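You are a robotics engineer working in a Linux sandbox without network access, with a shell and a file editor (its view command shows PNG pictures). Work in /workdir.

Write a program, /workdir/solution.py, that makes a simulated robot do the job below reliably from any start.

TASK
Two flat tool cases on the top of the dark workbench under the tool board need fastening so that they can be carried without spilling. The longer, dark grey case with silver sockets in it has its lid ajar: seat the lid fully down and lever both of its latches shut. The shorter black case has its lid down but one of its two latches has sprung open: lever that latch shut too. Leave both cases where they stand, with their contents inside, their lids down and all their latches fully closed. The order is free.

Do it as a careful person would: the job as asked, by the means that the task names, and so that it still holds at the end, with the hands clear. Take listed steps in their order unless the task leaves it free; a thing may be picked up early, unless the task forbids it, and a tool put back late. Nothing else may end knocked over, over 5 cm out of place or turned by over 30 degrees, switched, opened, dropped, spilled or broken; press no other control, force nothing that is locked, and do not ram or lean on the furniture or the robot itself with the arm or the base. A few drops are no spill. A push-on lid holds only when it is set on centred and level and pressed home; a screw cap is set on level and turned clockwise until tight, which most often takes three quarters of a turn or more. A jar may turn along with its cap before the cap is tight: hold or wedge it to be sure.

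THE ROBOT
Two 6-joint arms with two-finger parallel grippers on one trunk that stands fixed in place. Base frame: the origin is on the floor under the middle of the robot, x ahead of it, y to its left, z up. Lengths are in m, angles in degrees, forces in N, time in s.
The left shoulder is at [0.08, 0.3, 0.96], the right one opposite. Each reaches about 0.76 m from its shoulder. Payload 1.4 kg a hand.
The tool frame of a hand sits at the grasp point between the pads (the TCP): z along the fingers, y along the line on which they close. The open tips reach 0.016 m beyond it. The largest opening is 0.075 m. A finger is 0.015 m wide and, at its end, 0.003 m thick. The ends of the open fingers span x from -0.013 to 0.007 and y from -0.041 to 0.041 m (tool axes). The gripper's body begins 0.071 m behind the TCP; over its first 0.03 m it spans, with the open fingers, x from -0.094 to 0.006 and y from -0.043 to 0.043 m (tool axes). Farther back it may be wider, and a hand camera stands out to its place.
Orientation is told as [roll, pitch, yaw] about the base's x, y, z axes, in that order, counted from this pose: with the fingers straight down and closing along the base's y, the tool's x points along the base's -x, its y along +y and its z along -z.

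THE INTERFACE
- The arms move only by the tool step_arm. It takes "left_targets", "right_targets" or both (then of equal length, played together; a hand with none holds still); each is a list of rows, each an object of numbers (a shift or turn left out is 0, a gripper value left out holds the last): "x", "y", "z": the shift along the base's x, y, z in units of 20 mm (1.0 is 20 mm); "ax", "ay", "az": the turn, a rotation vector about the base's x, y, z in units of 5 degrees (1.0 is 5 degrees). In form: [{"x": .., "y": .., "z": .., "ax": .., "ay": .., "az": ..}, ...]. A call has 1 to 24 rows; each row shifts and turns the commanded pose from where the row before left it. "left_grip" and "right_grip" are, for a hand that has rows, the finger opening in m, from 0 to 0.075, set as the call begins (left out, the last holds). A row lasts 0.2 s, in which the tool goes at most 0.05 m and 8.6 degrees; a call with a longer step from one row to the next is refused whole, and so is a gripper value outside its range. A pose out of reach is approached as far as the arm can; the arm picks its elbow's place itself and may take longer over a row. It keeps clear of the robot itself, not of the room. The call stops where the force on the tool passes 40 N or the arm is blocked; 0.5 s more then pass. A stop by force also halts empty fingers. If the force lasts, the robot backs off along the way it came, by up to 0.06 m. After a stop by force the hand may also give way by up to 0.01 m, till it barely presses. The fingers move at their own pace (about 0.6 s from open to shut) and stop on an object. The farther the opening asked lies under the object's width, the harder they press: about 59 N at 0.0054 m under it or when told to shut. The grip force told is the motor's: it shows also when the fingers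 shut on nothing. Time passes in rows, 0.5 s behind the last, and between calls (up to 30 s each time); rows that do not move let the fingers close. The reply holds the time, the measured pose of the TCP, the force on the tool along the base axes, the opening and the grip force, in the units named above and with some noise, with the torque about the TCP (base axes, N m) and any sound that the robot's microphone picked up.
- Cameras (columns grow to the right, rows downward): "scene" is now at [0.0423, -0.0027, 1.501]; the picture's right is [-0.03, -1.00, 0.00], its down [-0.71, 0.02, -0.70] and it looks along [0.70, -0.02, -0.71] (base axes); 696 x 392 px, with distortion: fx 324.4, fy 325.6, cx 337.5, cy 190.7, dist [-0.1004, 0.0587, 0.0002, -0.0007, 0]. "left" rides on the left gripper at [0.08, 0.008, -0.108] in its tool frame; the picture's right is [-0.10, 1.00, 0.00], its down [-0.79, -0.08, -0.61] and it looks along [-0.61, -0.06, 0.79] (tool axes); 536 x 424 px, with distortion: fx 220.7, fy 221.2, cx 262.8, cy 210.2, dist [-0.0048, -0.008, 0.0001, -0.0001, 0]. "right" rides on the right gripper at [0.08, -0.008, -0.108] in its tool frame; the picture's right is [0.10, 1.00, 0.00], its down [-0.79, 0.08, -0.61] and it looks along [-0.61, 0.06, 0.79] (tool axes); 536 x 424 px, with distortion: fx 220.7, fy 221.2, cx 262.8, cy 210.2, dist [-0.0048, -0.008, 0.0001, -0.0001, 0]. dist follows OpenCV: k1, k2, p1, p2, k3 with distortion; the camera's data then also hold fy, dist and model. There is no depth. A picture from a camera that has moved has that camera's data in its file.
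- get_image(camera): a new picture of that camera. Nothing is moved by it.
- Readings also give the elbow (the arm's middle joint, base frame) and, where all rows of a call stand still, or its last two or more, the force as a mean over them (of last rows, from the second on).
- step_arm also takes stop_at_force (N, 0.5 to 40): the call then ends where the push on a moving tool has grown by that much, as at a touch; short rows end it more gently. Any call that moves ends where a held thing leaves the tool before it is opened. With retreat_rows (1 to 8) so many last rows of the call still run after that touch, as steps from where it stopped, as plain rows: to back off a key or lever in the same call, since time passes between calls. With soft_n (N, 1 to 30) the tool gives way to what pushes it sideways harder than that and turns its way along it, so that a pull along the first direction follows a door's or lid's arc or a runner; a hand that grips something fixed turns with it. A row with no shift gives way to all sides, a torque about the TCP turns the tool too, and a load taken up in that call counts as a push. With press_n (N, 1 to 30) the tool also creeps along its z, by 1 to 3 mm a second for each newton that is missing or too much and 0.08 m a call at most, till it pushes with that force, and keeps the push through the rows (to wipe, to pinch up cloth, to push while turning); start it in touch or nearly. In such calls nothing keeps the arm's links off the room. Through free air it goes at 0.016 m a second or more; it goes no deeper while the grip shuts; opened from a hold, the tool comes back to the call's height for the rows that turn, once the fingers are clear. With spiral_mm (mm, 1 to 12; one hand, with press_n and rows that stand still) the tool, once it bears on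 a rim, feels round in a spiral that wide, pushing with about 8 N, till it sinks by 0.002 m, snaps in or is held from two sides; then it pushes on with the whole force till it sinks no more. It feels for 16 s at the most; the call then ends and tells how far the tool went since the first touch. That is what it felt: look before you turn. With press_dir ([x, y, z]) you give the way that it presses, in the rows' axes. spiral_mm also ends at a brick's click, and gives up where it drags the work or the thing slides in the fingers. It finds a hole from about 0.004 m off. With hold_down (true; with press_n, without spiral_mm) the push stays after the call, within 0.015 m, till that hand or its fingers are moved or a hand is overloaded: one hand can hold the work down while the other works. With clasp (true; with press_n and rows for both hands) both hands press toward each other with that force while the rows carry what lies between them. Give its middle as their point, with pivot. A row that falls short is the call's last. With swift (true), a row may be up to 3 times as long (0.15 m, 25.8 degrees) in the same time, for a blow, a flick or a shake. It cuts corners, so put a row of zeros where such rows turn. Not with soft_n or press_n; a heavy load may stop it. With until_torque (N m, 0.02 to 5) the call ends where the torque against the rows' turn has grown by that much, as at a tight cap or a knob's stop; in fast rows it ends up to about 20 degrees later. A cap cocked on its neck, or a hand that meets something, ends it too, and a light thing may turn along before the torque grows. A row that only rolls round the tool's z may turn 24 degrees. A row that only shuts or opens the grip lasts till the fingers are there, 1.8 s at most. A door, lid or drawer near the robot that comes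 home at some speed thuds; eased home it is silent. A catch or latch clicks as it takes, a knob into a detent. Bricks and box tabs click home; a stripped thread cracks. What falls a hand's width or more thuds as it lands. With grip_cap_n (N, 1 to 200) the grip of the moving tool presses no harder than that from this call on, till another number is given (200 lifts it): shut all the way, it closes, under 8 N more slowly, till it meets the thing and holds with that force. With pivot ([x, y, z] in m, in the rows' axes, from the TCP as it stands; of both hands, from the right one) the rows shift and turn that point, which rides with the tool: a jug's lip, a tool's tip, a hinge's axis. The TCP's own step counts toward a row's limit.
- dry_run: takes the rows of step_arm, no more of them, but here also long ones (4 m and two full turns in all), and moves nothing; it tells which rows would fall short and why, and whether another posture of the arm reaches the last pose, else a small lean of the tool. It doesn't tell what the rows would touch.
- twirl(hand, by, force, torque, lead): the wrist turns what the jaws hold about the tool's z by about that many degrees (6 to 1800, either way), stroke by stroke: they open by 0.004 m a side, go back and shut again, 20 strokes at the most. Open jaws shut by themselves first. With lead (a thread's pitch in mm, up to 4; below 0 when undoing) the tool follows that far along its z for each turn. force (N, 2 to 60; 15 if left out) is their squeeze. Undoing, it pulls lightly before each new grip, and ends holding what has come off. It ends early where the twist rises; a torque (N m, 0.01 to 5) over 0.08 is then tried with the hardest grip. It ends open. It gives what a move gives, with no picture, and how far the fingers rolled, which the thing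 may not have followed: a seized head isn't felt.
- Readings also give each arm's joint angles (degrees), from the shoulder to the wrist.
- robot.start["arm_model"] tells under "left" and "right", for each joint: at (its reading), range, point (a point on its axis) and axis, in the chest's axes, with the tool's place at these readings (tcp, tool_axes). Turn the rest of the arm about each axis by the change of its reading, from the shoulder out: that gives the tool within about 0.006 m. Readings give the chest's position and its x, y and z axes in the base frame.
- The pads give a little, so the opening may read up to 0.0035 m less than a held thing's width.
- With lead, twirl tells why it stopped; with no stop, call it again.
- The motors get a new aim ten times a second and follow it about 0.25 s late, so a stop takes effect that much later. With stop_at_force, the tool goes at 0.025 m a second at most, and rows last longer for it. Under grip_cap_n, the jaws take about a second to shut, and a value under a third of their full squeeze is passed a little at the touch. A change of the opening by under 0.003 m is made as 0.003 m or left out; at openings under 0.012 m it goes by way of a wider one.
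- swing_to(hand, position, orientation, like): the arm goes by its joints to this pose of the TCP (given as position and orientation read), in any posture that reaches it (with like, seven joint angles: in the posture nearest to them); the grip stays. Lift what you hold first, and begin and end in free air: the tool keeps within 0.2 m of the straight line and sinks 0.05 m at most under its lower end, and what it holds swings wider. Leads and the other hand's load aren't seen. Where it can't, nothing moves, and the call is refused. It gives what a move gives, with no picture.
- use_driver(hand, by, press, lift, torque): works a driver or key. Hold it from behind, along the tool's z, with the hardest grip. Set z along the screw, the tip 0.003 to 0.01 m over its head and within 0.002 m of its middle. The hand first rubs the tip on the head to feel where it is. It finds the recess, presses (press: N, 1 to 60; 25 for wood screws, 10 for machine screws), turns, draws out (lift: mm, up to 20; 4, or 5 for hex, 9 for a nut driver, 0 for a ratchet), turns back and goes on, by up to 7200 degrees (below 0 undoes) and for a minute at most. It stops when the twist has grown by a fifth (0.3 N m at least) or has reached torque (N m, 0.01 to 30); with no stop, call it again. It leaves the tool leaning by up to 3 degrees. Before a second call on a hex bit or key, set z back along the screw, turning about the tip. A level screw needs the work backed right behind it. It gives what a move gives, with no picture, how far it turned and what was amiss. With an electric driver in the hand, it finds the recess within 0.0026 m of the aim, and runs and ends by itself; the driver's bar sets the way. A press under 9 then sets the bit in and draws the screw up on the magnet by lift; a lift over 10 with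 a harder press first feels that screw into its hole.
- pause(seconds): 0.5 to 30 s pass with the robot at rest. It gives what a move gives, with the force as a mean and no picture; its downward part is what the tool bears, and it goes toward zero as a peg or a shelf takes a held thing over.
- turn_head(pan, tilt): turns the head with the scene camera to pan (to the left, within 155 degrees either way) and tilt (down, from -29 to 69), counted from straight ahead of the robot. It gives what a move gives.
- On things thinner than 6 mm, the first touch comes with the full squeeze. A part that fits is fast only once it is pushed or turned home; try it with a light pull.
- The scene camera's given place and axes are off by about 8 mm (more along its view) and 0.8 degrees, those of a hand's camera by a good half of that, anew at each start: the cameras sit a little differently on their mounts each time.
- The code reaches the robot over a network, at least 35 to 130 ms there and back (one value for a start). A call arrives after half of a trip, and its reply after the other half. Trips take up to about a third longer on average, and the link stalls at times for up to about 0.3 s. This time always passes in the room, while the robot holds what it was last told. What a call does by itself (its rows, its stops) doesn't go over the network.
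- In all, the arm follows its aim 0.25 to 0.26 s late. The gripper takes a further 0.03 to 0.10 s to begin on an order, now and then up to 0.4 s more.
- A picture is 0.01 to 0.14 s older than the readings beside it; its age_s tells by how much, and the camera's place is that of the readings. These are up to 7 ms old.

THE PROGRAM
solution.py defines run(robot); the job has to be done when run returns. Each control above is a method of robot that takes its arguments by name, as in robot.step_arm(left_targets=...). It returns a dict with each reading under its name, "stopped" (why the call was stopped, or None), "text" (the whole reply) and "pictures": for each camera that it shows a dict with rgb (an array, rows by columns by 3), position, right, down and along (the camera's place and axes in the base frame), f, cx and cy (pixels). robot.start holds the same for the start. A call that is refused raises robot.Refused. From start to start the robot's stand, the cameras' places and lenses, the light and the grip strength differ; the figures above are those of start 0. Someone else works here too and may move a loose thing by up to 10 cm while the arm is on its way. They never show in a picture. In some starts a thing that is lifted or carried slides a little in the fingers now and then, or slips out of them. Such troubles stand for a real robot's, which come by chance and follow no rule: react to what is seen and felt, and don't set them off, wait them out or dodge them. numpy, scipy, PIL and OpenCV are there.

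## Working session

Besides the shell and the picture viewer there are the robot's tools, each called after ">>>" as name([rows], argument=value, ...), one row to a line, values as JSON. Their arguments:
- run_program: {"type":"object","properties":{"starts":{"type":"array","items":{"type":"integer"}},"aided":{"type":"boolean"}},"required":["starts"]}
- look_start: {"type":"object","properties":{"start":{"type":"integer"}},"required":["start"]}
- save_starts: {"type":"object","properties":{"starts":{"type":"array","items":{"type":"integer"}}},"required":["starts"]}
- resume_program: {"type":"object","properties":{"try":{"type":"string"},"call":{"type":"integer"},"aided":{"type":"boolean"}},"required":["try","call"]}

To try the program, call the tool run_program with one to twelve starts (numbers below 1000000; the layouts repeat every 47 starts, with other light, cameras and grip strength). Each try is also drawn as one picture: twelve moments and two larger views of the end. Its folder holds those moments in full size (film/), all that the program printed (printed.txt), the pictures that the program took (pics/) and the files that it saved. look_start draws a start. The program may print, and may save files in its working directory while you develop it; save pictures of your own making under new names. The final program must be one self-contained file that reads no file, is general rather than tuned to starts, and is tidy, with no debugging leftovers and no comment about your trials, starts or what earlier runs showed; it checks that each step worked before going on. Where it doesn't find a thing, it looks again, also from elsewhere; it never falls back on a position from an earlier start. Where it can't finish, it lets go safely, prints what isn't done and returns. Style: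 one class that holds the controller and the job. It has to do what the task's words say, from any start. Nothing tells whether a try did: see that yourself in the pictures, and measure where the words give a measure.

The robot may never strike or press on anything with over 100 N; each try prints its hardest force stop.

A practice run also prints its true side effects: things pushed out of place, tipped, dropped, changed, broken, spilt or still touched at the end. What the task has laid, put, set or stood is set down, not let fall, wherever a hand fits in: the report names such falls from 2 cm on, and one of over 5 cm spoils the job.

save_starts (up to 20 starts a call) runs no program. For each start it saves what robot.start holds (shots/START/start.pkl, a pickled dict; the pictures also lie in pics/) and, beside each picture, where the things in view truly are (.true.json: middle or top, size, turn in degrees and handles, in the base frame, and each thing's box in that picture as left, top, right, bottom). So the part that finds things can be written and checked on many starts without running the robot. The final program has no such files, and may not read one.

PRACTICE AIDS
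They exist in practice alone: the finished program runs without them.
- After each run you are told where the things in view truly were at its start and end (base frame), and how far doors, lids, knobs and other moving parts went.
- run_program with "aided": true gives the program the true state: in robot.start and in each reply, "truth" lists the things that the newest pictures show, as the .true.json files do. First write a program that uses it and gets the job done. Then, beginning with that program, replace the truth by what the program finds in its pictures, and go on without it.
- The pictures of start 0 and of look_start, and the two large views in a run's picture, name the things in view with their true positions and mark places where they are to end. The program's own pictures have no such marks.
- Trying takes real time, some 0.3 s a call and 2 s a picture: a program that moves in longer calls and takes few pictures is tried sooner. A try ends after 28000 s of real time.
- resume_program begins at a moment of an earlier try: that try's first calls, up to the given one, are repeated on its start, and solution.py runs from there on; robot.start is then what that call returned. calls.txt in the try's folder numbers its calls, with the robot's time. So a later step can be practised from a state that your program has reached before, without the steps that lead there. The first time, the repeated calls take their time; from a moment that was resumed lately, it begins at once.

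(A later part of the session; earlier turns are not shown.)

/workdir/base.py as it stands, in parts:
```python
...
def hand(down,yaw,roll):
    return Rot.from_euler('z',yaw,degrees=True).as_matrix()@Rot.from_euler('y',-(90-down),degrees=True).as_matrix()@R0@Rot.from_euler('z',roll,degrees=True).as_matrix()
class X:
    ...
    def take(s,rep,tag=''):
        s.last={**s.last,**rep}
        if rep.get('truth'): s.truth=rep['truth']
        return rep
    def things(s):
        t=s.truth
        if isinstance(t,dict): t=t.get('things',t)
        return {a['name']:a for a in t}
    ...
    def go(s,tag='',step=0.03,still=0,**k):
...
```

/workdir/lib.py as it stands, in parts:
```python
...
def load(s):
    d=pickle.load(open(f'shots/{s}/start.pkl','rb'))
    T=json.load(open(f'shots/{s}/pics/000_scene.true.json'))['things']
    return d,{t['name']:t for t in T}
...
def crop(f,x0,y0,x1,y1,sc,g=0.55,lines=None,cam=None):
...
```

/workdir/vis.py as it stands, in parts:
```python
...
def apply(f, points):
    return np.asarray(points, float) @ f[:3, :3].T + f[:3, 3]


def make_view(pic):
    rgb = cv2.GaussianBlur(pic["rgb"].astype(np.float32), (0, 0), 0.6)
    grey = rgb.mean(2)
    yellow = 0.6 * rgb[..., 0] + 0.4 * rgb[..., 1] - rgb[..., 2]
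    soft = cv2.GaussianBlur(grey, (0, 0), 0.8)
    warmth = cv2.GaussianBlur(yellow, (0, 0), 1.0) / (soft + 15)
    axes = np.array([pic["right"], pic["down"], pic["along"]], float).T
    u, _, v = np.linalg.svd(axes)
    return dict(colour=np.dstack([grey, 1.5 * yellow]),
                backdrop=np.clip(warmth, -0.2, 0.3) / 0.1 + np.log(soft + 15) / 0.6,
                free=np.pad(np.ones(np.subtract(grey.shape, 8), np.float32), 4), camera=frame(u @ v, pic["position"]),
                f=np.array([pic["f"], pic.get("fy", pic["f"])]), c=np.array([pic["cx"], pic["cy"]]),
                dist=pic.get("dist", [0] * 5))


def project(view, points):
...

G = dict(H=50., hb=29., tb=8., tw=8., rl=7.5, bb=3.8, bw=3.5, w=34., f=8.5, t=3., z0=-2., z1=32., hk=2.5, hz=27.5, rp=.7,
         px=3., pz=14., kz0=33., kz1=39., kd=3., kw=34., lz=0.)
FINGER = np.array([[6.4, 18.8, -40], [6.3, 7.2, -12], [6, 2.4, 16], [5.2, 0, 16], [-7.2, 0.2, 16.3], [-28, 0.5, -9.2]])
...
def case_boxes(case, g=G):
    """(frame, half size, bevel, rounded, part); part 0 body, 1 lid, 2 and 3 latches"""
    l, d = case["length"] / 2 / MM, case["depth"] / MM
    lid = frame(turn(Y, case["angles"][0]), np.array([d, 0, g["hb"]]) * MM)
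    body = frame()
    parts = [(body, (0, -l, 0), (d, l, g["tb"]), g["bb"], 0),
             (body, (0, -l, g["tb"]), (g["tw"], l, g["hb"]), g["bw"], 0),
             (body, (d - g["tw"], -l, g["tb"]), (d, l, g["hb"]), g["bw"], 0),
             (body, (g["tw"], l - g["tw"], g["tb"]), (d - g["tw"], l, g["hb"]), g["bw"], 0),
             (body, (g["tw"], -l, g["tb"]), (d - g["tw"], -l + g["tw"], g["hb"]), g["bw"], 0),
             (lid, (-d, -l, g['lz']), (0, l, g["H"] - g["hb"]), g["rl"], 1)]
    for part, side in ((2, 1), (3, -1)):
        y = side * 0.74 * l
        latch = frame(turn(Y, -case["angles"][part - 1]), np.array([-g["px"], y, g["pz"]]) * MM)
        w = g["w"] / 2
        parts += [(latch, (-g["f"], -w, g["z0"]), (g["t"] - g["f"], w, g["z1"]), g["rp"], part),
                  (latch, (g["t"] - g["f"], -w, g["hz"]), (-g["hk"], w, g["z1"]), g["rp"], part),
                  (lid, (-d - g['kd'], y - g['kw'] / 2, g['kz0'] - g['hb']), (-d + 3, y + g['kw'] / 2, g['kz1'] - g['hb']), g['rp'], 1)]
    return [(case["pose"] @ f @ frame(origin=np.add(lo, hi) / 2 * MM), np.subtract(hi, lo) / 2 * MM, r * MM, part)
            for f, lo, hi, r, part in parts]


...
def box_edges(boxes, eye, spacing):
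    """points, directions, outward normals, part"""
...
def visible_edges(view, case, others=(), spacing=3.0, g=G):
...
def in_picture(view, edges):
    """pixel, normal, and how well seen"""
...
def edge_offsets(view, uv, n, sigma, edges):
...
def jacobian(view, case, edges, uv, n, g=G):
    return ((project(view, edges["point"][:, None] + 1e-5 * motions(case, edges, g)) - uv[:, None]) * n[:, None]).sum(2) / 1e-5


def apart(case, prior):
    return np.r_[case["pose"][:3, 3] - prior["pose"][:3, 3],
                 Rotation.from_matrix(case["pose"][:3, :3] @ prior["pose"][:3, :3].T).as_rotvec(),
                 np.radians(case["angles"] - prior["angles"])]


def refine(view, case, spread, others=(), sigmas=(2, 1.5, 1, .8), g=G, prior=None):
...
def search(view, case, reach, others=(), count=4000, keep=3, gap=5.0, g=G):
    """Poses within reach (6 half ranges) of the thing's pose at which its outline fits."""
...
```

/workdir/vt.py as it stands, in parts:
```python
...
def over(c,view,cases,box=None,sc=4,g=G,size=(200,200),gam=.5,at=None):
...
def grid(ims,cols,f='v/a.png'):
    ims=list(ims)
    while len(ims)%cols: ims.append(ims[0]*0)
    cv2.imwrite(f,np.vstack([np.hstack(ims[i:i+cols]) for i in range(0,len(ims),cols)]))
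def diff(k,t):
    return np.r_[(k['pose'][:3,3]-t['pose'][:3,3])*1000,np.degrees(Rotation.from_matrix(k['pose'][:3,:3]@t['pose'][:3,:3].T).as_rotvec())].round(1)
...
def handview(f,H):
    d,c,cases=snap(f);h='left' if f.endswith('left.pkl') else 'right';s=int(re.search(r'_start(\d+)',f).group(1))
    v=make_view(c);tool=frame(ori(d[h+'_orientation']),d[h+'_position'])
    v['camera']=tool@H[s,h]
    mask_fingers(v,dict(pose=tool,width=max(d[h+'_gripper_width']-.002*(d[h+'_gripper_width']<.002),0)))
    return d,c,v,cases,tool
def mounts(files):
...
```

View /workdir/v/a.png

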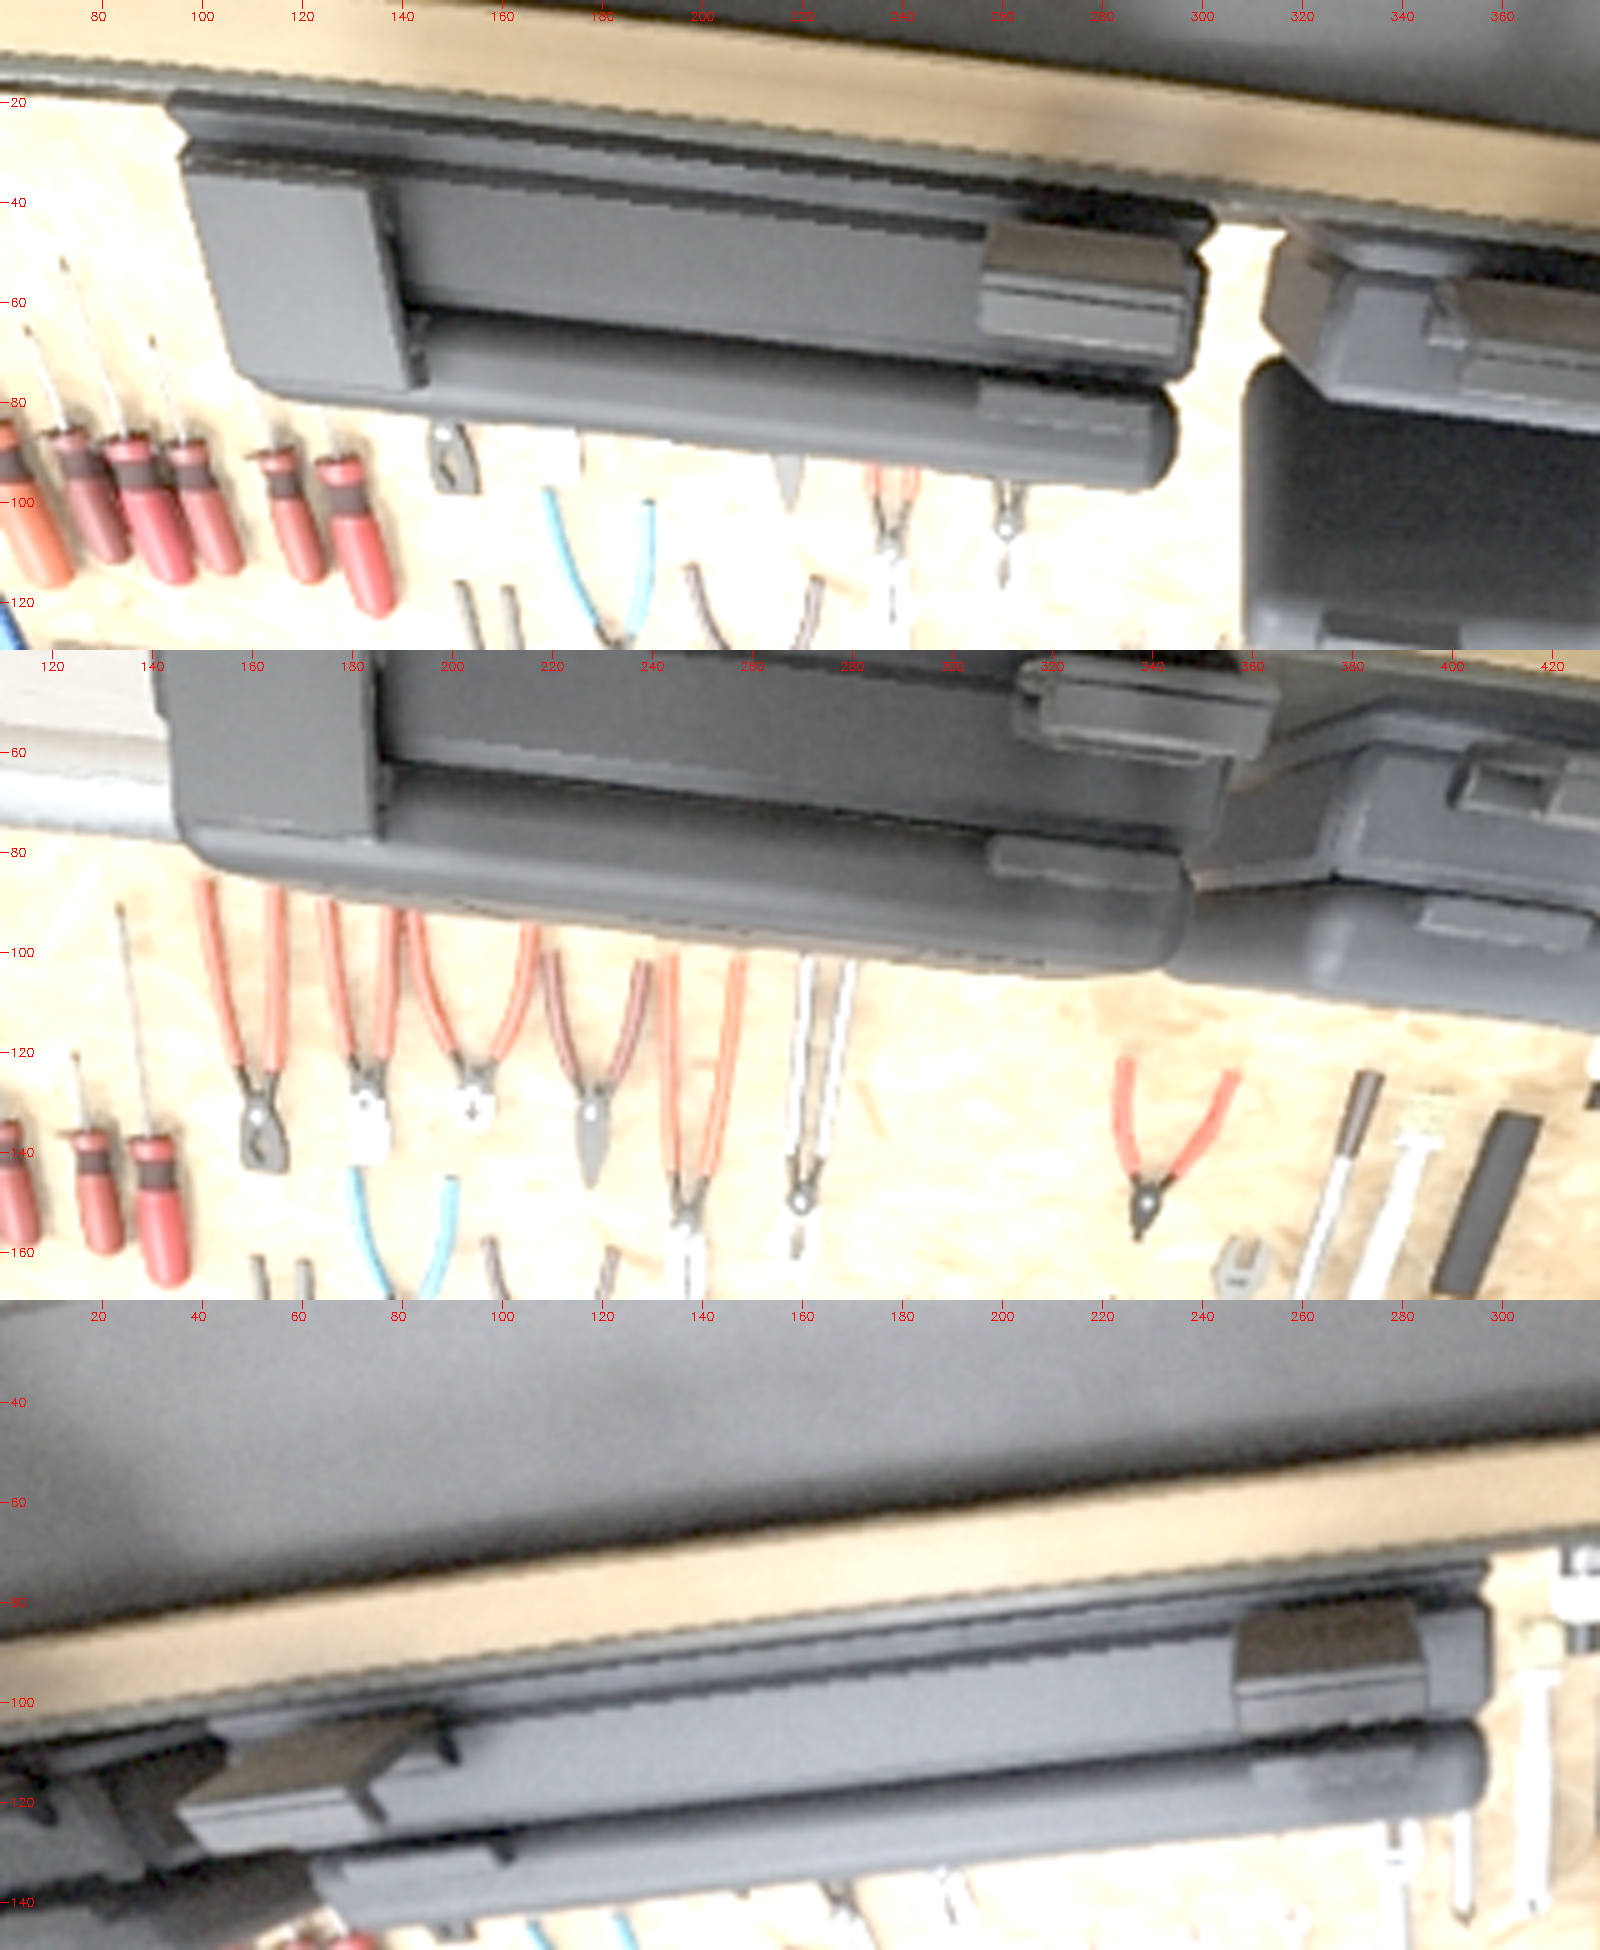

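```bash
cd /workdir && rm -f M.pk && cat > t_e.py <<'EOF'
from vt import *
import time,sys
fs=sorted(glob.glob('runs/026_start*/snap_*_[ADG]_*[tt].pkl'))
M=mounts(fs);ims=[];out={}
sp=np.r_[[.02]*3,[.04]*3,[.001]*3]
for f in fs:
    d,c,v,(S,B),tool=handview(f,M)
    tgt,oth=(B,S) if re.search('_[ABCDK]_right',f) else (S,B)
    t=time.time();pr=tgt;oo=[oth] if oth else []
    ks=[refine(v,k,sp,oo,prior=pr) for k in search(v,pr,np.r_[.03,.03,.035,.07,.07,.07],oo)]
    k=max(ks,key=lambda x:x['match']);out[f]=k
    print(f[5:],diff(k,tgt),[round(x['match'],2) for x in ks],'%.1f'%(time.time()-t))
pickle.dump(out,open('fits.pk','wb'))
EOF
python t_e.py 2>&1 | sed 's/np.float64//g; s/np.float32//g; s/array//g'
```

```text
(0, 'left') [((0.73), ([  0. ,  -2.8, 130.9])), ((0.74), ([  0.1,  -2.7, 130.9]))]
(0, 'right') [((0.79), ([  2.3,  -5.8, 138. ])), ((0.77), ([  2.3,  -5.8, 137.9])), ((0.77), ([  2.4,  -5.8, 138. ]))]
(1, 'left') [((0.74), ([  4.3,   2.8, 128.1])), ((0.75), ([  4.2,   2.7, 128.1]))]
(1, 'right') [((0.79), ([  0. ,  -5.5, 136.6])), ((0.78), ([  0. ,  -5.5, 136.5])), ((0.77), ([  0. ,  -5.5, 136.6]))]
(2, 'left') [((0.75), ([ -4. ,  -2.5, 133.9])), ((0.72), ([ -4. ,  -2.5, 134. ]))]
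(2, 'right') [((0.8), ([ -3.1,   0.5, 133.8])), ((0.8), ([ -3.1,   0.5, 133.8])), ((0.78), ([ -3.1,   0.4, 133.8]))]
(3, 'left') [((0.71), ([  3.6,   0.6, 137.9])), ((0.73), ([  3.6,   0.6, 138. ]))]
(3, 'right') [((0.74), ([ -3.7,  -0.5, 124.7])), ((0.79), ([ -3.7,  -0.5, 124.6])), ((0.78), ([ -3.7,  -0.5, 124.7]))]
026_start0/snap_02_A_left.pkl [-2.3 -1.7 22.4 -2.8 -3.4  0.5] [(0.64), (0.65), (0.65)] 0.3
026_start0/snap_03_A_right.pkl [-6.2  3.7  5.7  1.2  0.1  1.9] [(0.6), (0.6), (0.37)] 0.3
026_start0/snap_08_D_left.pkl [-6.5 -3.  22.8 -2.5 -1.8 -0.4] [(0.68), (0.68), (0.68)] 0.3
026_start0/snap_09_D_right.pkl [-5.1  4.4  7.7  0.8 -1.4  1.5] [(0.6), (0.6), (0.46)] 0.3
026_start0/snap_12_G_right.pkl [-4.3 -0.2 11.8  2.1  1.1 -0.7] [(0.61), (0.61), (0.61)] 0.3
026_start1/snap_02_A_left.pkl [ 13.1   1.4 -21.8  -0.7   2.    1.2] [(0.62), (0.62), (0.55)] 0.3
026_start1/snap_03_A_right.pkl [  7.7   4.9 -22.6  -0.1   1.1   3.3] [(0.6), (0.6), (0.36)] 0.3
026_start1/snap_08_D_left.pkl [  9.7   2.5 -22.7  -0.7   1.4  -0.1] [(0.67), (0.67), (0.67)] 0.4
026_start1/snap_09_D_right.pkl [  5.1   0.5 -22.1   0.8   2.    1.2] [(0.57), (0.58), (0.44)] 0.3
026_start1/snap_12_G_right.pkl [  6.9   2.7 -18.7  -0.3   0.9   1.4] [(0.63), (0.67), (0.67)] 0.3
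026_start2/snap_02_A_left.pkl [ 12.1   0.1 -19.6  -1.9   2.1   0.7] [(0.66), (0.66), (0.66)] 0.3
026_start2/snap_03_A_right.pkl [  3.8   2.1 -13.4   1.1  -0.3   0.8] [(0.66), (0.35), (0.33)] 0.3
026_start2/snap_08_D_left.pkl [  8.6   0.2 -19.7  -1.8   1.4   0.2] [(0.7), (0.7), (0.22)] 0.3
026_start2/snap_09_D_right.pkl [  2.4   1.5 -11.5   1.1   0.3   0.1] [(0.59), (0.6), (0.36)] 0.3
026_start2/snap_12_G_right.pkl [ 0.3  1.7 -8.2  1.1  3.  -0.2] [(0.64), (0.65), (0.64)] 0.4
026_start3/snap_02_A_left.pkl [ 5.1  2.7 -1.   0.9 -1.5  0.7] [(0.65), (0.65), (0.32)] 0.4
026_start3/snap_03_A_right.pkl [ 0.7  1.6 -5.9 -0.  -0.8  1. ] [(0.62), (0.62), (0.31)] 0.3
026_start3/snap_08_D_left.pkl [-0.5  1.8 -0.9  1.2  0.6 -0.5] [(0.66), (0.66), (0.66)] 0.3
026_start3/snap_09_D_right.pkl [ 3.3 -0.8 -5.  -0.1 -0.6  0.5] [(0.53), (0.53), (0.52)] 0.3
026_start3/snap_12_G_right.pkl [ 0.3 -2.1 -3.2  0.4  2.9 -0.7] [(0.6), (0.6), (0.6)] 0.3
```

```bash
cd /workdir && cat > t_show.py <<'EOF'
from vt import *
import sys
out=pickle.load(open('fits.pk','rb'));M=mounts([]);ims=[]
g=pickle.load(open('g.pk','rb')) if os.path.exists('g.pk') else G
for pat in sys.argv[1:]:
  for f,k in out.items():
    if re.search(pat,f):
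        d,c,v,_,tool=handview(f,M);side=1 if tool[1,3]>k['pose'][1,3] else -1
        ims.append(over(c,v,[k],sc=6,size=(130,110),at=apply(k['pose'],[0,side*(k['length']*.37-.01),.025]),g=g))
grid(ims,2)
EOF
python t_show.py 'start1.*(A_right|D_right|G_right)' 'start3.*D_left'
```

```text
(no output)
```

View /workdir/v/a.png

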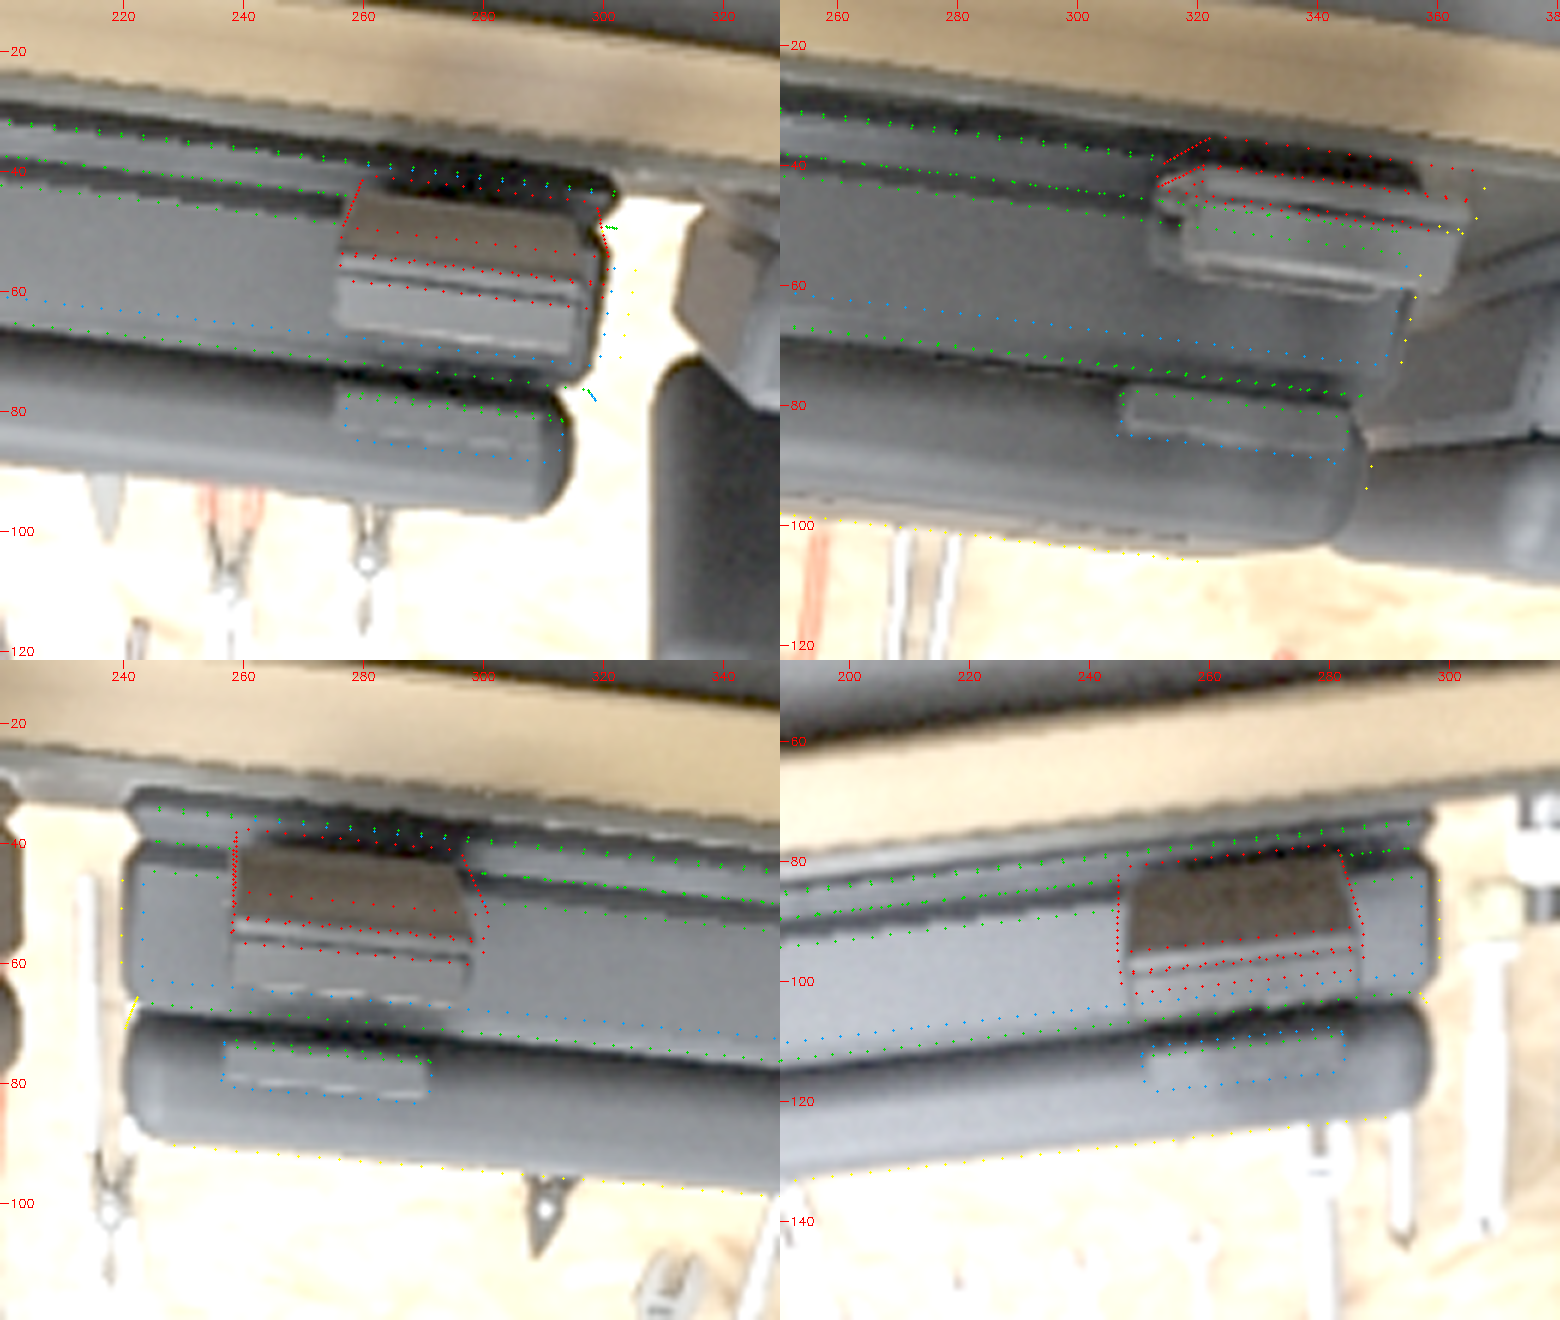

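```bash
cd /workdir && cat > exp.py <<'EOF'
def run(robot):
    x=X(robot);x.which='SB'
    known={}
    def T():
        known.update(x.things());return known
    def snap(tag,*cams):
        for c in cams:
            rep=x.take(robot.get_image(camera=c))
            pickle.dump(dict(x.last,pictures=rep['pictures'],known=dict(T())),open(f'snap_{x.n:02d}_{tag}_{c}.pkl','wb'));x.n+=1
    x.show=lambda h,tag='':None
    P=lambda n:np.array(T()[n]['pivot'])
    lid=P('socket set case lid');SL=lid+[-.093,.096,-.015];SR=lid+[-.093,-.096,-.015];BL=lid+[-.098,-.18,-.015];BR=BL-[0,.14,0]
    def cam(c,R): return (np.array(c)-R@[.08,0,-.108],R)
    x.go('up1',left=((.40,.3,1.0),hand(45,0,30)),right=((.40,-.3,1.0),hand(45,0,30)),left_grip=.075,right_grip=.075)
    x.go('up2',left=((SL[0]-.15,SL[1]+.15,1.25),hand(0,0,0)),right=((BR[0]-.12,BR[1]-.05,1.25),hand(0,0,0)))
    x.go('a',right=cam(BR+[-.06,0,.05],hand(20,0,0)));snap('A','right')
    x.go('a',right=cam(BR+[-.045,-.06,.05],hand(20,35,0)));snap('B','right')
    x.go('a',right=cam(BR+[-.06,.05,.05],hand(20,0,0)));snap('C','right')
    x.go('a',right=cam(BL+[-.07,-.05,.05],hand(18,10,0)));snap('D','right')
    x.go('a',right=cam(BL+[-.07,-.05,.01],hand(5,10,0)));snap('E','right')
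    x.go('a',right=cam(BR+[-.06,.05,.01],hand(5,0,0)));snap('F','right')
EOF
cat base.py exp.py > solution.py
```

```text
(no output)
```

>>> run_program(starts=[3], aided=true)

```text
start 3: the program ran to its end; ended at 14 s after 14 calls; force stops 0; side effects: none; picture: runs/027_start3/film.png
truly, at the start (base frame, m): bit case left latch middle [0.614, -0.13, 1.087], turned to 80.0 degrees (shut 0.0, open 80.0); socket set case lid middle [0.696, 0.05, 1.136], turned to 29.7 degrees (shut 0.0, open 105.0); socket set case left latch middle [0.62, 0.146, 1.087], turned to 80.0 degrees (shut 0.0, open 80.0); socket set case right latch middle [0.62, -0.046, 1.087], turned to 80.0 degrees (shut 0.0, open 80.0); bit case right latch middle [0.626, -0.27, 1.105], turned to 0.0 degrees (shut 0.0, open 80.0); bit case middle [0.672, -0.2, 1.091], turned -90.0 degrees; quarter-inch socket middle [0.664, 0.155, 1.092], turned -90.0 degrees; bit case lid middle [0.673, -0.2, 1.116], turned to -0.0 degrees (shut 0.0, open 105.0); quarter-inch socket middle [0.664, 0.125, 1.092], turned -90.0 degrees; quarter-inch socket middle [0.664, 0.095, 1.092], turned -90.0 degrees; quarter-inch socket middle [0.664, 0.065, 1.092], turned -90.0 degrees; glove tub middle [0.75, 0.207, 0.665], turned -90.0 degrees; quarter-inch socket middle [0.664, 0.035, 1.092], turned -90.0 degrees; socket set case middle [0.682, 0.05, 1.089], turned -90.0 degrees; patch kit case right latch middle [0.768, 0.415, 1.1], turned to 0.0 degrees (shut 0.0, open 80.0)
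truly, at the end (base frame, m): bit case left latch middle [0.614, -0.13, 1.087], turned to 80.0 degrees (shut 0.0, open 80.0); socket set case lid middle [0.696, 0.05, 1.136], turned to 29.7 degrees (shut 0.0, open 105.0); socket set case left latch middle [0.62, 0.146, 1.087], turned to 80.0 degrees (shut 0.0, open 80.0); socket set case right latch middle [0.62, -0.046, 1.087], turned to 80.0 degrees (shut 0.0, open 80.0); bit case lid middle [0.673, -0.2, 1.116], turned to -0.0 degrees (shut 0.0, open 105.0); bit case right latch middle [0.626, -0.27, 1.105], turned to 0.0 degrees (shut 0.0, open 80.0); bit case middle [0.672, -0.2, 1.091], turned -90.0 degrees; bench mat middle [0.81, -0.443, 1.076], turned -89.0 degrees; quarter-inch socket middle [0.664, 0.005, 1.092], turned -90.0 degrees; quarter-inch socket middle [0.664, 0.155, 1.092], turned -90.0 degrees; quarter-inch socket middle [0.664, 0.125, 1.092], turned -90.0 degrees; quarter-inch socket middle [0.664, 0.035, 1.092], turned -90.0 degrees; quarter-inch socket middle [0.664, 0.095, 1.092], turned -90.0 degrees; socket set case middle [0.682, 0.05, 1.089], turned -90.0 degrees; quarter-inch socket middle [0.664, 0.065, 1.092], turned -90.0 degrees; patch kit case right latch middle [0.768, 0.415, 1.1], turned to 0.0 degrees (shut 0.0, open 80.0)
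truly, parts that move: bit case left latch turns from 0 (shut) to 80 (open) degrees: 80 at the start, 80 to 80 on the way, 80 at the end; socket set case lid turns from 0 (shut) to 105 (open) degrees: 29.7 at the start, 29.7 to 29.7 on the way, 29.7 at the end; socket set case left latch turns from 0 (shut) to 80 (open) degrees: 80 at the start, 80 to 80 on the way, 80 at the end; socket set case right latch turns from 0 (shut) to 80 (open) degrees: 80 at the start, 80 to 80 on the way, 80 at the end; bit case right latch turns from 0 (shut) to 80 (open) degrees: 0 at the start, 0 to 0 on the way, 0 at the end; bit case lid turns from 0 (shut) to 105 (open) degrees: -0 at the start, -0 to -0 on the way, -0 at the end; patch kit case right latch turns from 0 (shut) to 80 (open) degrees: 0 at the start, 0 to 0 on the way, 0 at the end; patch kit case left latch turns from 0 (shut) to 80 (open) degrees: 0 at the start, 0 to 0 on the way, 0 at the end
```

```bash
cd /workdir && python -c "
import lib,cv2,numpy as np,glob
fs=sorted(glob.glob('runs/027_start3/snap_*.pkl'))
ims=[lib.crop(f,0,0,536,260,1.5) for f in fs]
cv2.imwrite('v/a.png',np.vstack([np.hstack(ims[i:i+2]) for i in (0,2,4)]))
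"
```

```text
(no output)
```

View /workdir/v/a.png

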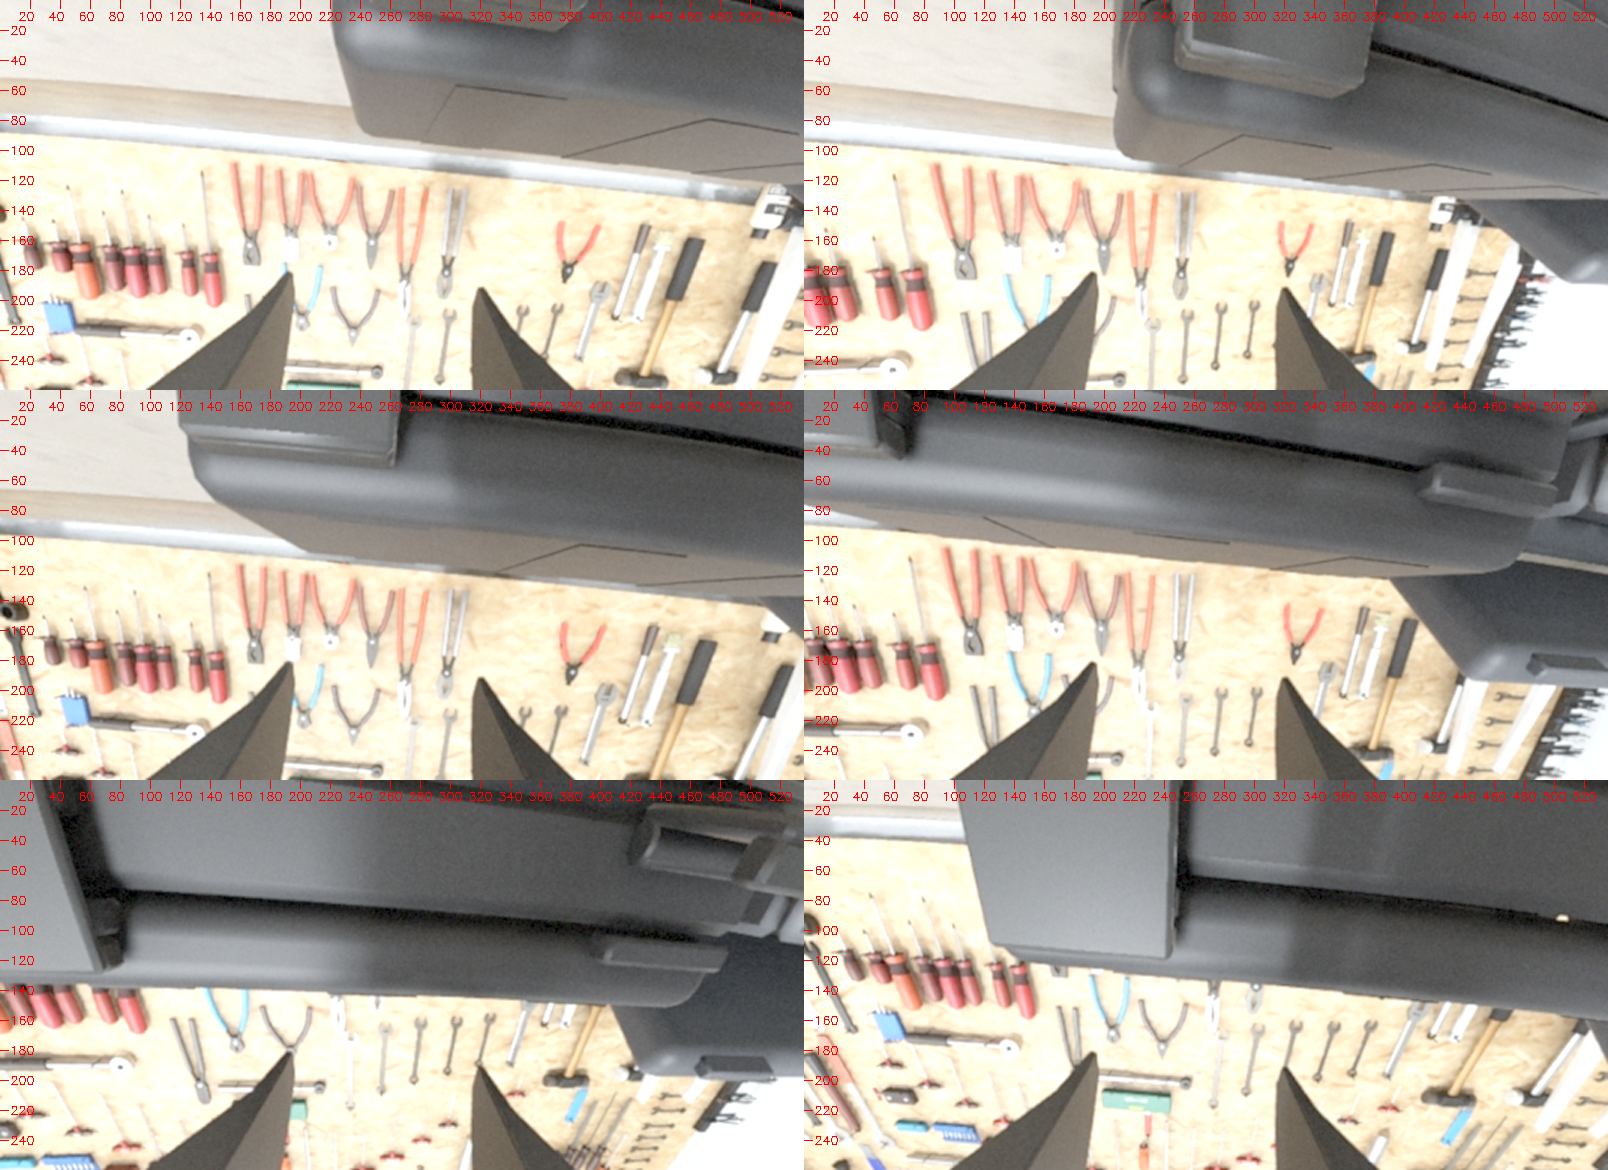

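```bash
cd /workdir && python - <<'EOF'
import re
s=open('vis.py').read()
s=s.replace("w=34., f=8.5, t=3., z0=-2., z1=32., hk=2.5, hz=27.5,","w=33., f=7., t=3., z0=-1., z1=34., hk=-2.5, hz=29.5,").replace("kw=34., lz=0.)","kw=33., lz=0., bd=5., bh=4., hw=33.)")
s=s.replace("""(latch, (g["t"] - g["f"], -w, g["hz"]), (-g["hk"], w, g["z1"]), g["rp"], part),""","""(latch, (g["t"] - g["f"], -g['hw'] / 2, g["hz"]), (-g["hk"], g['hw'] / 2, g["z1"]), g["rp"], part),
                  (body, (-g['bd'], y - w, g['pz'] - g['bh']), (1, y + w, g['pz'] + g['bh']), g['rp'], 0.5),""")
open('vis.py','w').write(s)
EOF
cat > t_g.py <<'EOF'
from vt import *
import sys
out=pickle.load(open('fits.pk','rb'));M=mounts([])
g=pickle.load(open('g.pk','rb')) if os.path.exists('g.pk') else dict(G)
keys=sys.argv[2].split(',') if len(sys.argv)>2 else 'H tb rl bb bw w f t z0 z1 hk kz0 kz1 kd kw hw lz'.split()
V={};
for f,k in out.items():
    d,c,v,(S,B),tool=handview(f,M);tgt,oth=(B,S) if k['length']<.2 else (S,B)
    V[f]=(v,tgt,oth)
sp=np.r_[[.02]*3,[.04]*3,[.001]*3]
for it in range(int(sys.argv[1])):
    N=np.eye(len(keys))/1.5**2;b=np.array([(G[k]-g[k])/1.5**2 for k in keys]);ms=[]
    for f,(v,tgt,oth) in V.items():
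        oo=[dict(oth,pose=out[f]['pose']@np.linalg.inv(tgt['pose'])@oth['pose'])] if oth else []
        k=out[f]=refine(v,out[f],sp,oo,sigmas=(1,.8),g=g,prior=tgt);ms.append(k['match'])
        e=visible_edges(v,k,oo,g=g);uv,n,seen=in_picture(v,e);J=jacobian(v,k,e,uv,n,g)
        cols=[]
        for key in keys:
            g2=dict(g);g2[key]+=.05
            r=box_edges(case_boxes(k,g2),v['camera'][:3,3],3/v['f'][0]);first={}
            for row in r: first.setdefault(int(row[10]),row)
            rr=np.array([first.get(i,np.r_[p,a,np.zeros(5)]) for i,p,a in zip(e['id'],e['point'],e['along'])])
            dp=rr[:,:3]-e['point'];dp-=rr[:,3:6]*(dp*rr[:,3:6]).sum(1)[:,None];dp[np.linalg.norm(dp,axis=1)>3e-4]=0
            cols.append(((project(v,e['point']+dp)-uv)*n).sum(1)/.05)
        Jg=np.array(cols).T
        sg=1.0 if it<2 else .7
        off,ev=edge_offsets(v,uv,n,sg,e);w=seen*ev/(ev+.2)*.2/sg**2
        A=J.T@(J*w[:,None])+np.diag(sp**-2.);Bm=J.T@(Jg*w[:,None]);a=J.T@(w*off)-apart(k,tgt)/sp**2
        N+=Jg.T@(Jg*w[:,None])-Bm.T@np.linalg.solve(A,Bm);b+=Jg.T@(w*off)-Bm.T@np.linalg.solve(A,a)
    st=np.linalg.solve(N,b)*1.3
    for k,s in zip(keys,st): g[k]=round(float(g[k]+s),2)
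    print('%.3f'%np.mean(ms),' '.join('%s=%.1f'%(k,g[k]) for k in keys))
print(np.sqrt(np.diag(np.linalg.inv(N))).round(2))
pickle.dump(g,open('g.pk','wb'));pickle.dump(out,open('fits.pk','wb'))
EOF
rm -f g.pk; python t_e.py >/dev/null; python t_g.py 8; python t_show.py 'start1.*(A_right|D_right|G_right)' 'start3.*D_left'
```

```text
0.656 H=49.8 tb=7.4 rl=10.2 bb=3.8 bw=2.8 w=32.8 f=6.9 t=2.8 z0=-1.9 z1=33.1 hk=-2.1 kz0=32.2 kz1=37.9 kd=3.8 kw=33.4 hw=33.3 lz=0.1
0.708 H=49.7 tb=7.4 rl=9.9 bb=3.7 bw=2.9 w=32.9 f=6.8 t=2.6 z0=-1.7 z1=33.2 hk=-1.9 kz0=31.9 kz1=37.9 kd=4.5 kw=32.8 hw=33.4 lz=0.7
0.708 H=49.5 tb=7.4 rl=10.0 bb=3.7 bw=2.9 w=32.9 f=6.7 t=2.6 z0=-1.7 z1=33.2 hk=-1.9 kz0=31.9 kz1=38.0 kd=4.3 kw=32.9 hw=33.6 lz=0.8
0.704 H=49.7 tb=7.4 rl=10.1 bb=3.7 bw=2.9 w=33.0 f=6.7 t=2.6 z0=-1.7 z1=33.2 hk=-1.8 kz0=31.9 kz1=38.0 kd=4.4 kw=32.8 hw=33.7 lz=0.8
0.705 H=49.8 tb=7.4 rl=10.1 bb=3.7 bw=2.9 w=33.0 f=6.7 t=2.7 z0=-1.7 z1=33.3 hk=-1.8 kz0=31.9 kz1=38.0 kd=4.4 kw=32.8 hw=33.7 lz=0.8
0.705 H=49.7 tb=7.4 rl=10.1 bb=3.7 bw=2.9 w=33.0 f=6.7 t=2.7 z0=-1.7 z1=33.3 hk=-1.8 kz0=31.9 kz1=38.0 kd=4.4 kw=32.8 hw=33.7 lz=0.8
0.706 H=49.8 tb=7.4 rl=10.1 bb=3.7 bw=2.9 w=33.0 f=6.7 t=2.7 z0=-1.7 z1=33.3 hk=-1.8 kz0=31.9 kz1=38.0 kd=4.4 kw=32.8 hw=33.7 lz=0.7
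0.708 H=49.7 tb=7.4 rl=10.1 bb=3.7 bw=2.9 w=33.0 f=6.7 t=2.8 z0=-1.7 z1=33.3 hk=-1.8 kz0=31.8 kz1=38.0 kd=4.4 kw=32.8 hw=33.8 lz=0.8
[0.15 0.05 0.51 0.04 0.05 0.15 0.1  0.08 0.13 0.12 0.11 0.1  0.2  0.26 0.38 0.28 0.42]
```

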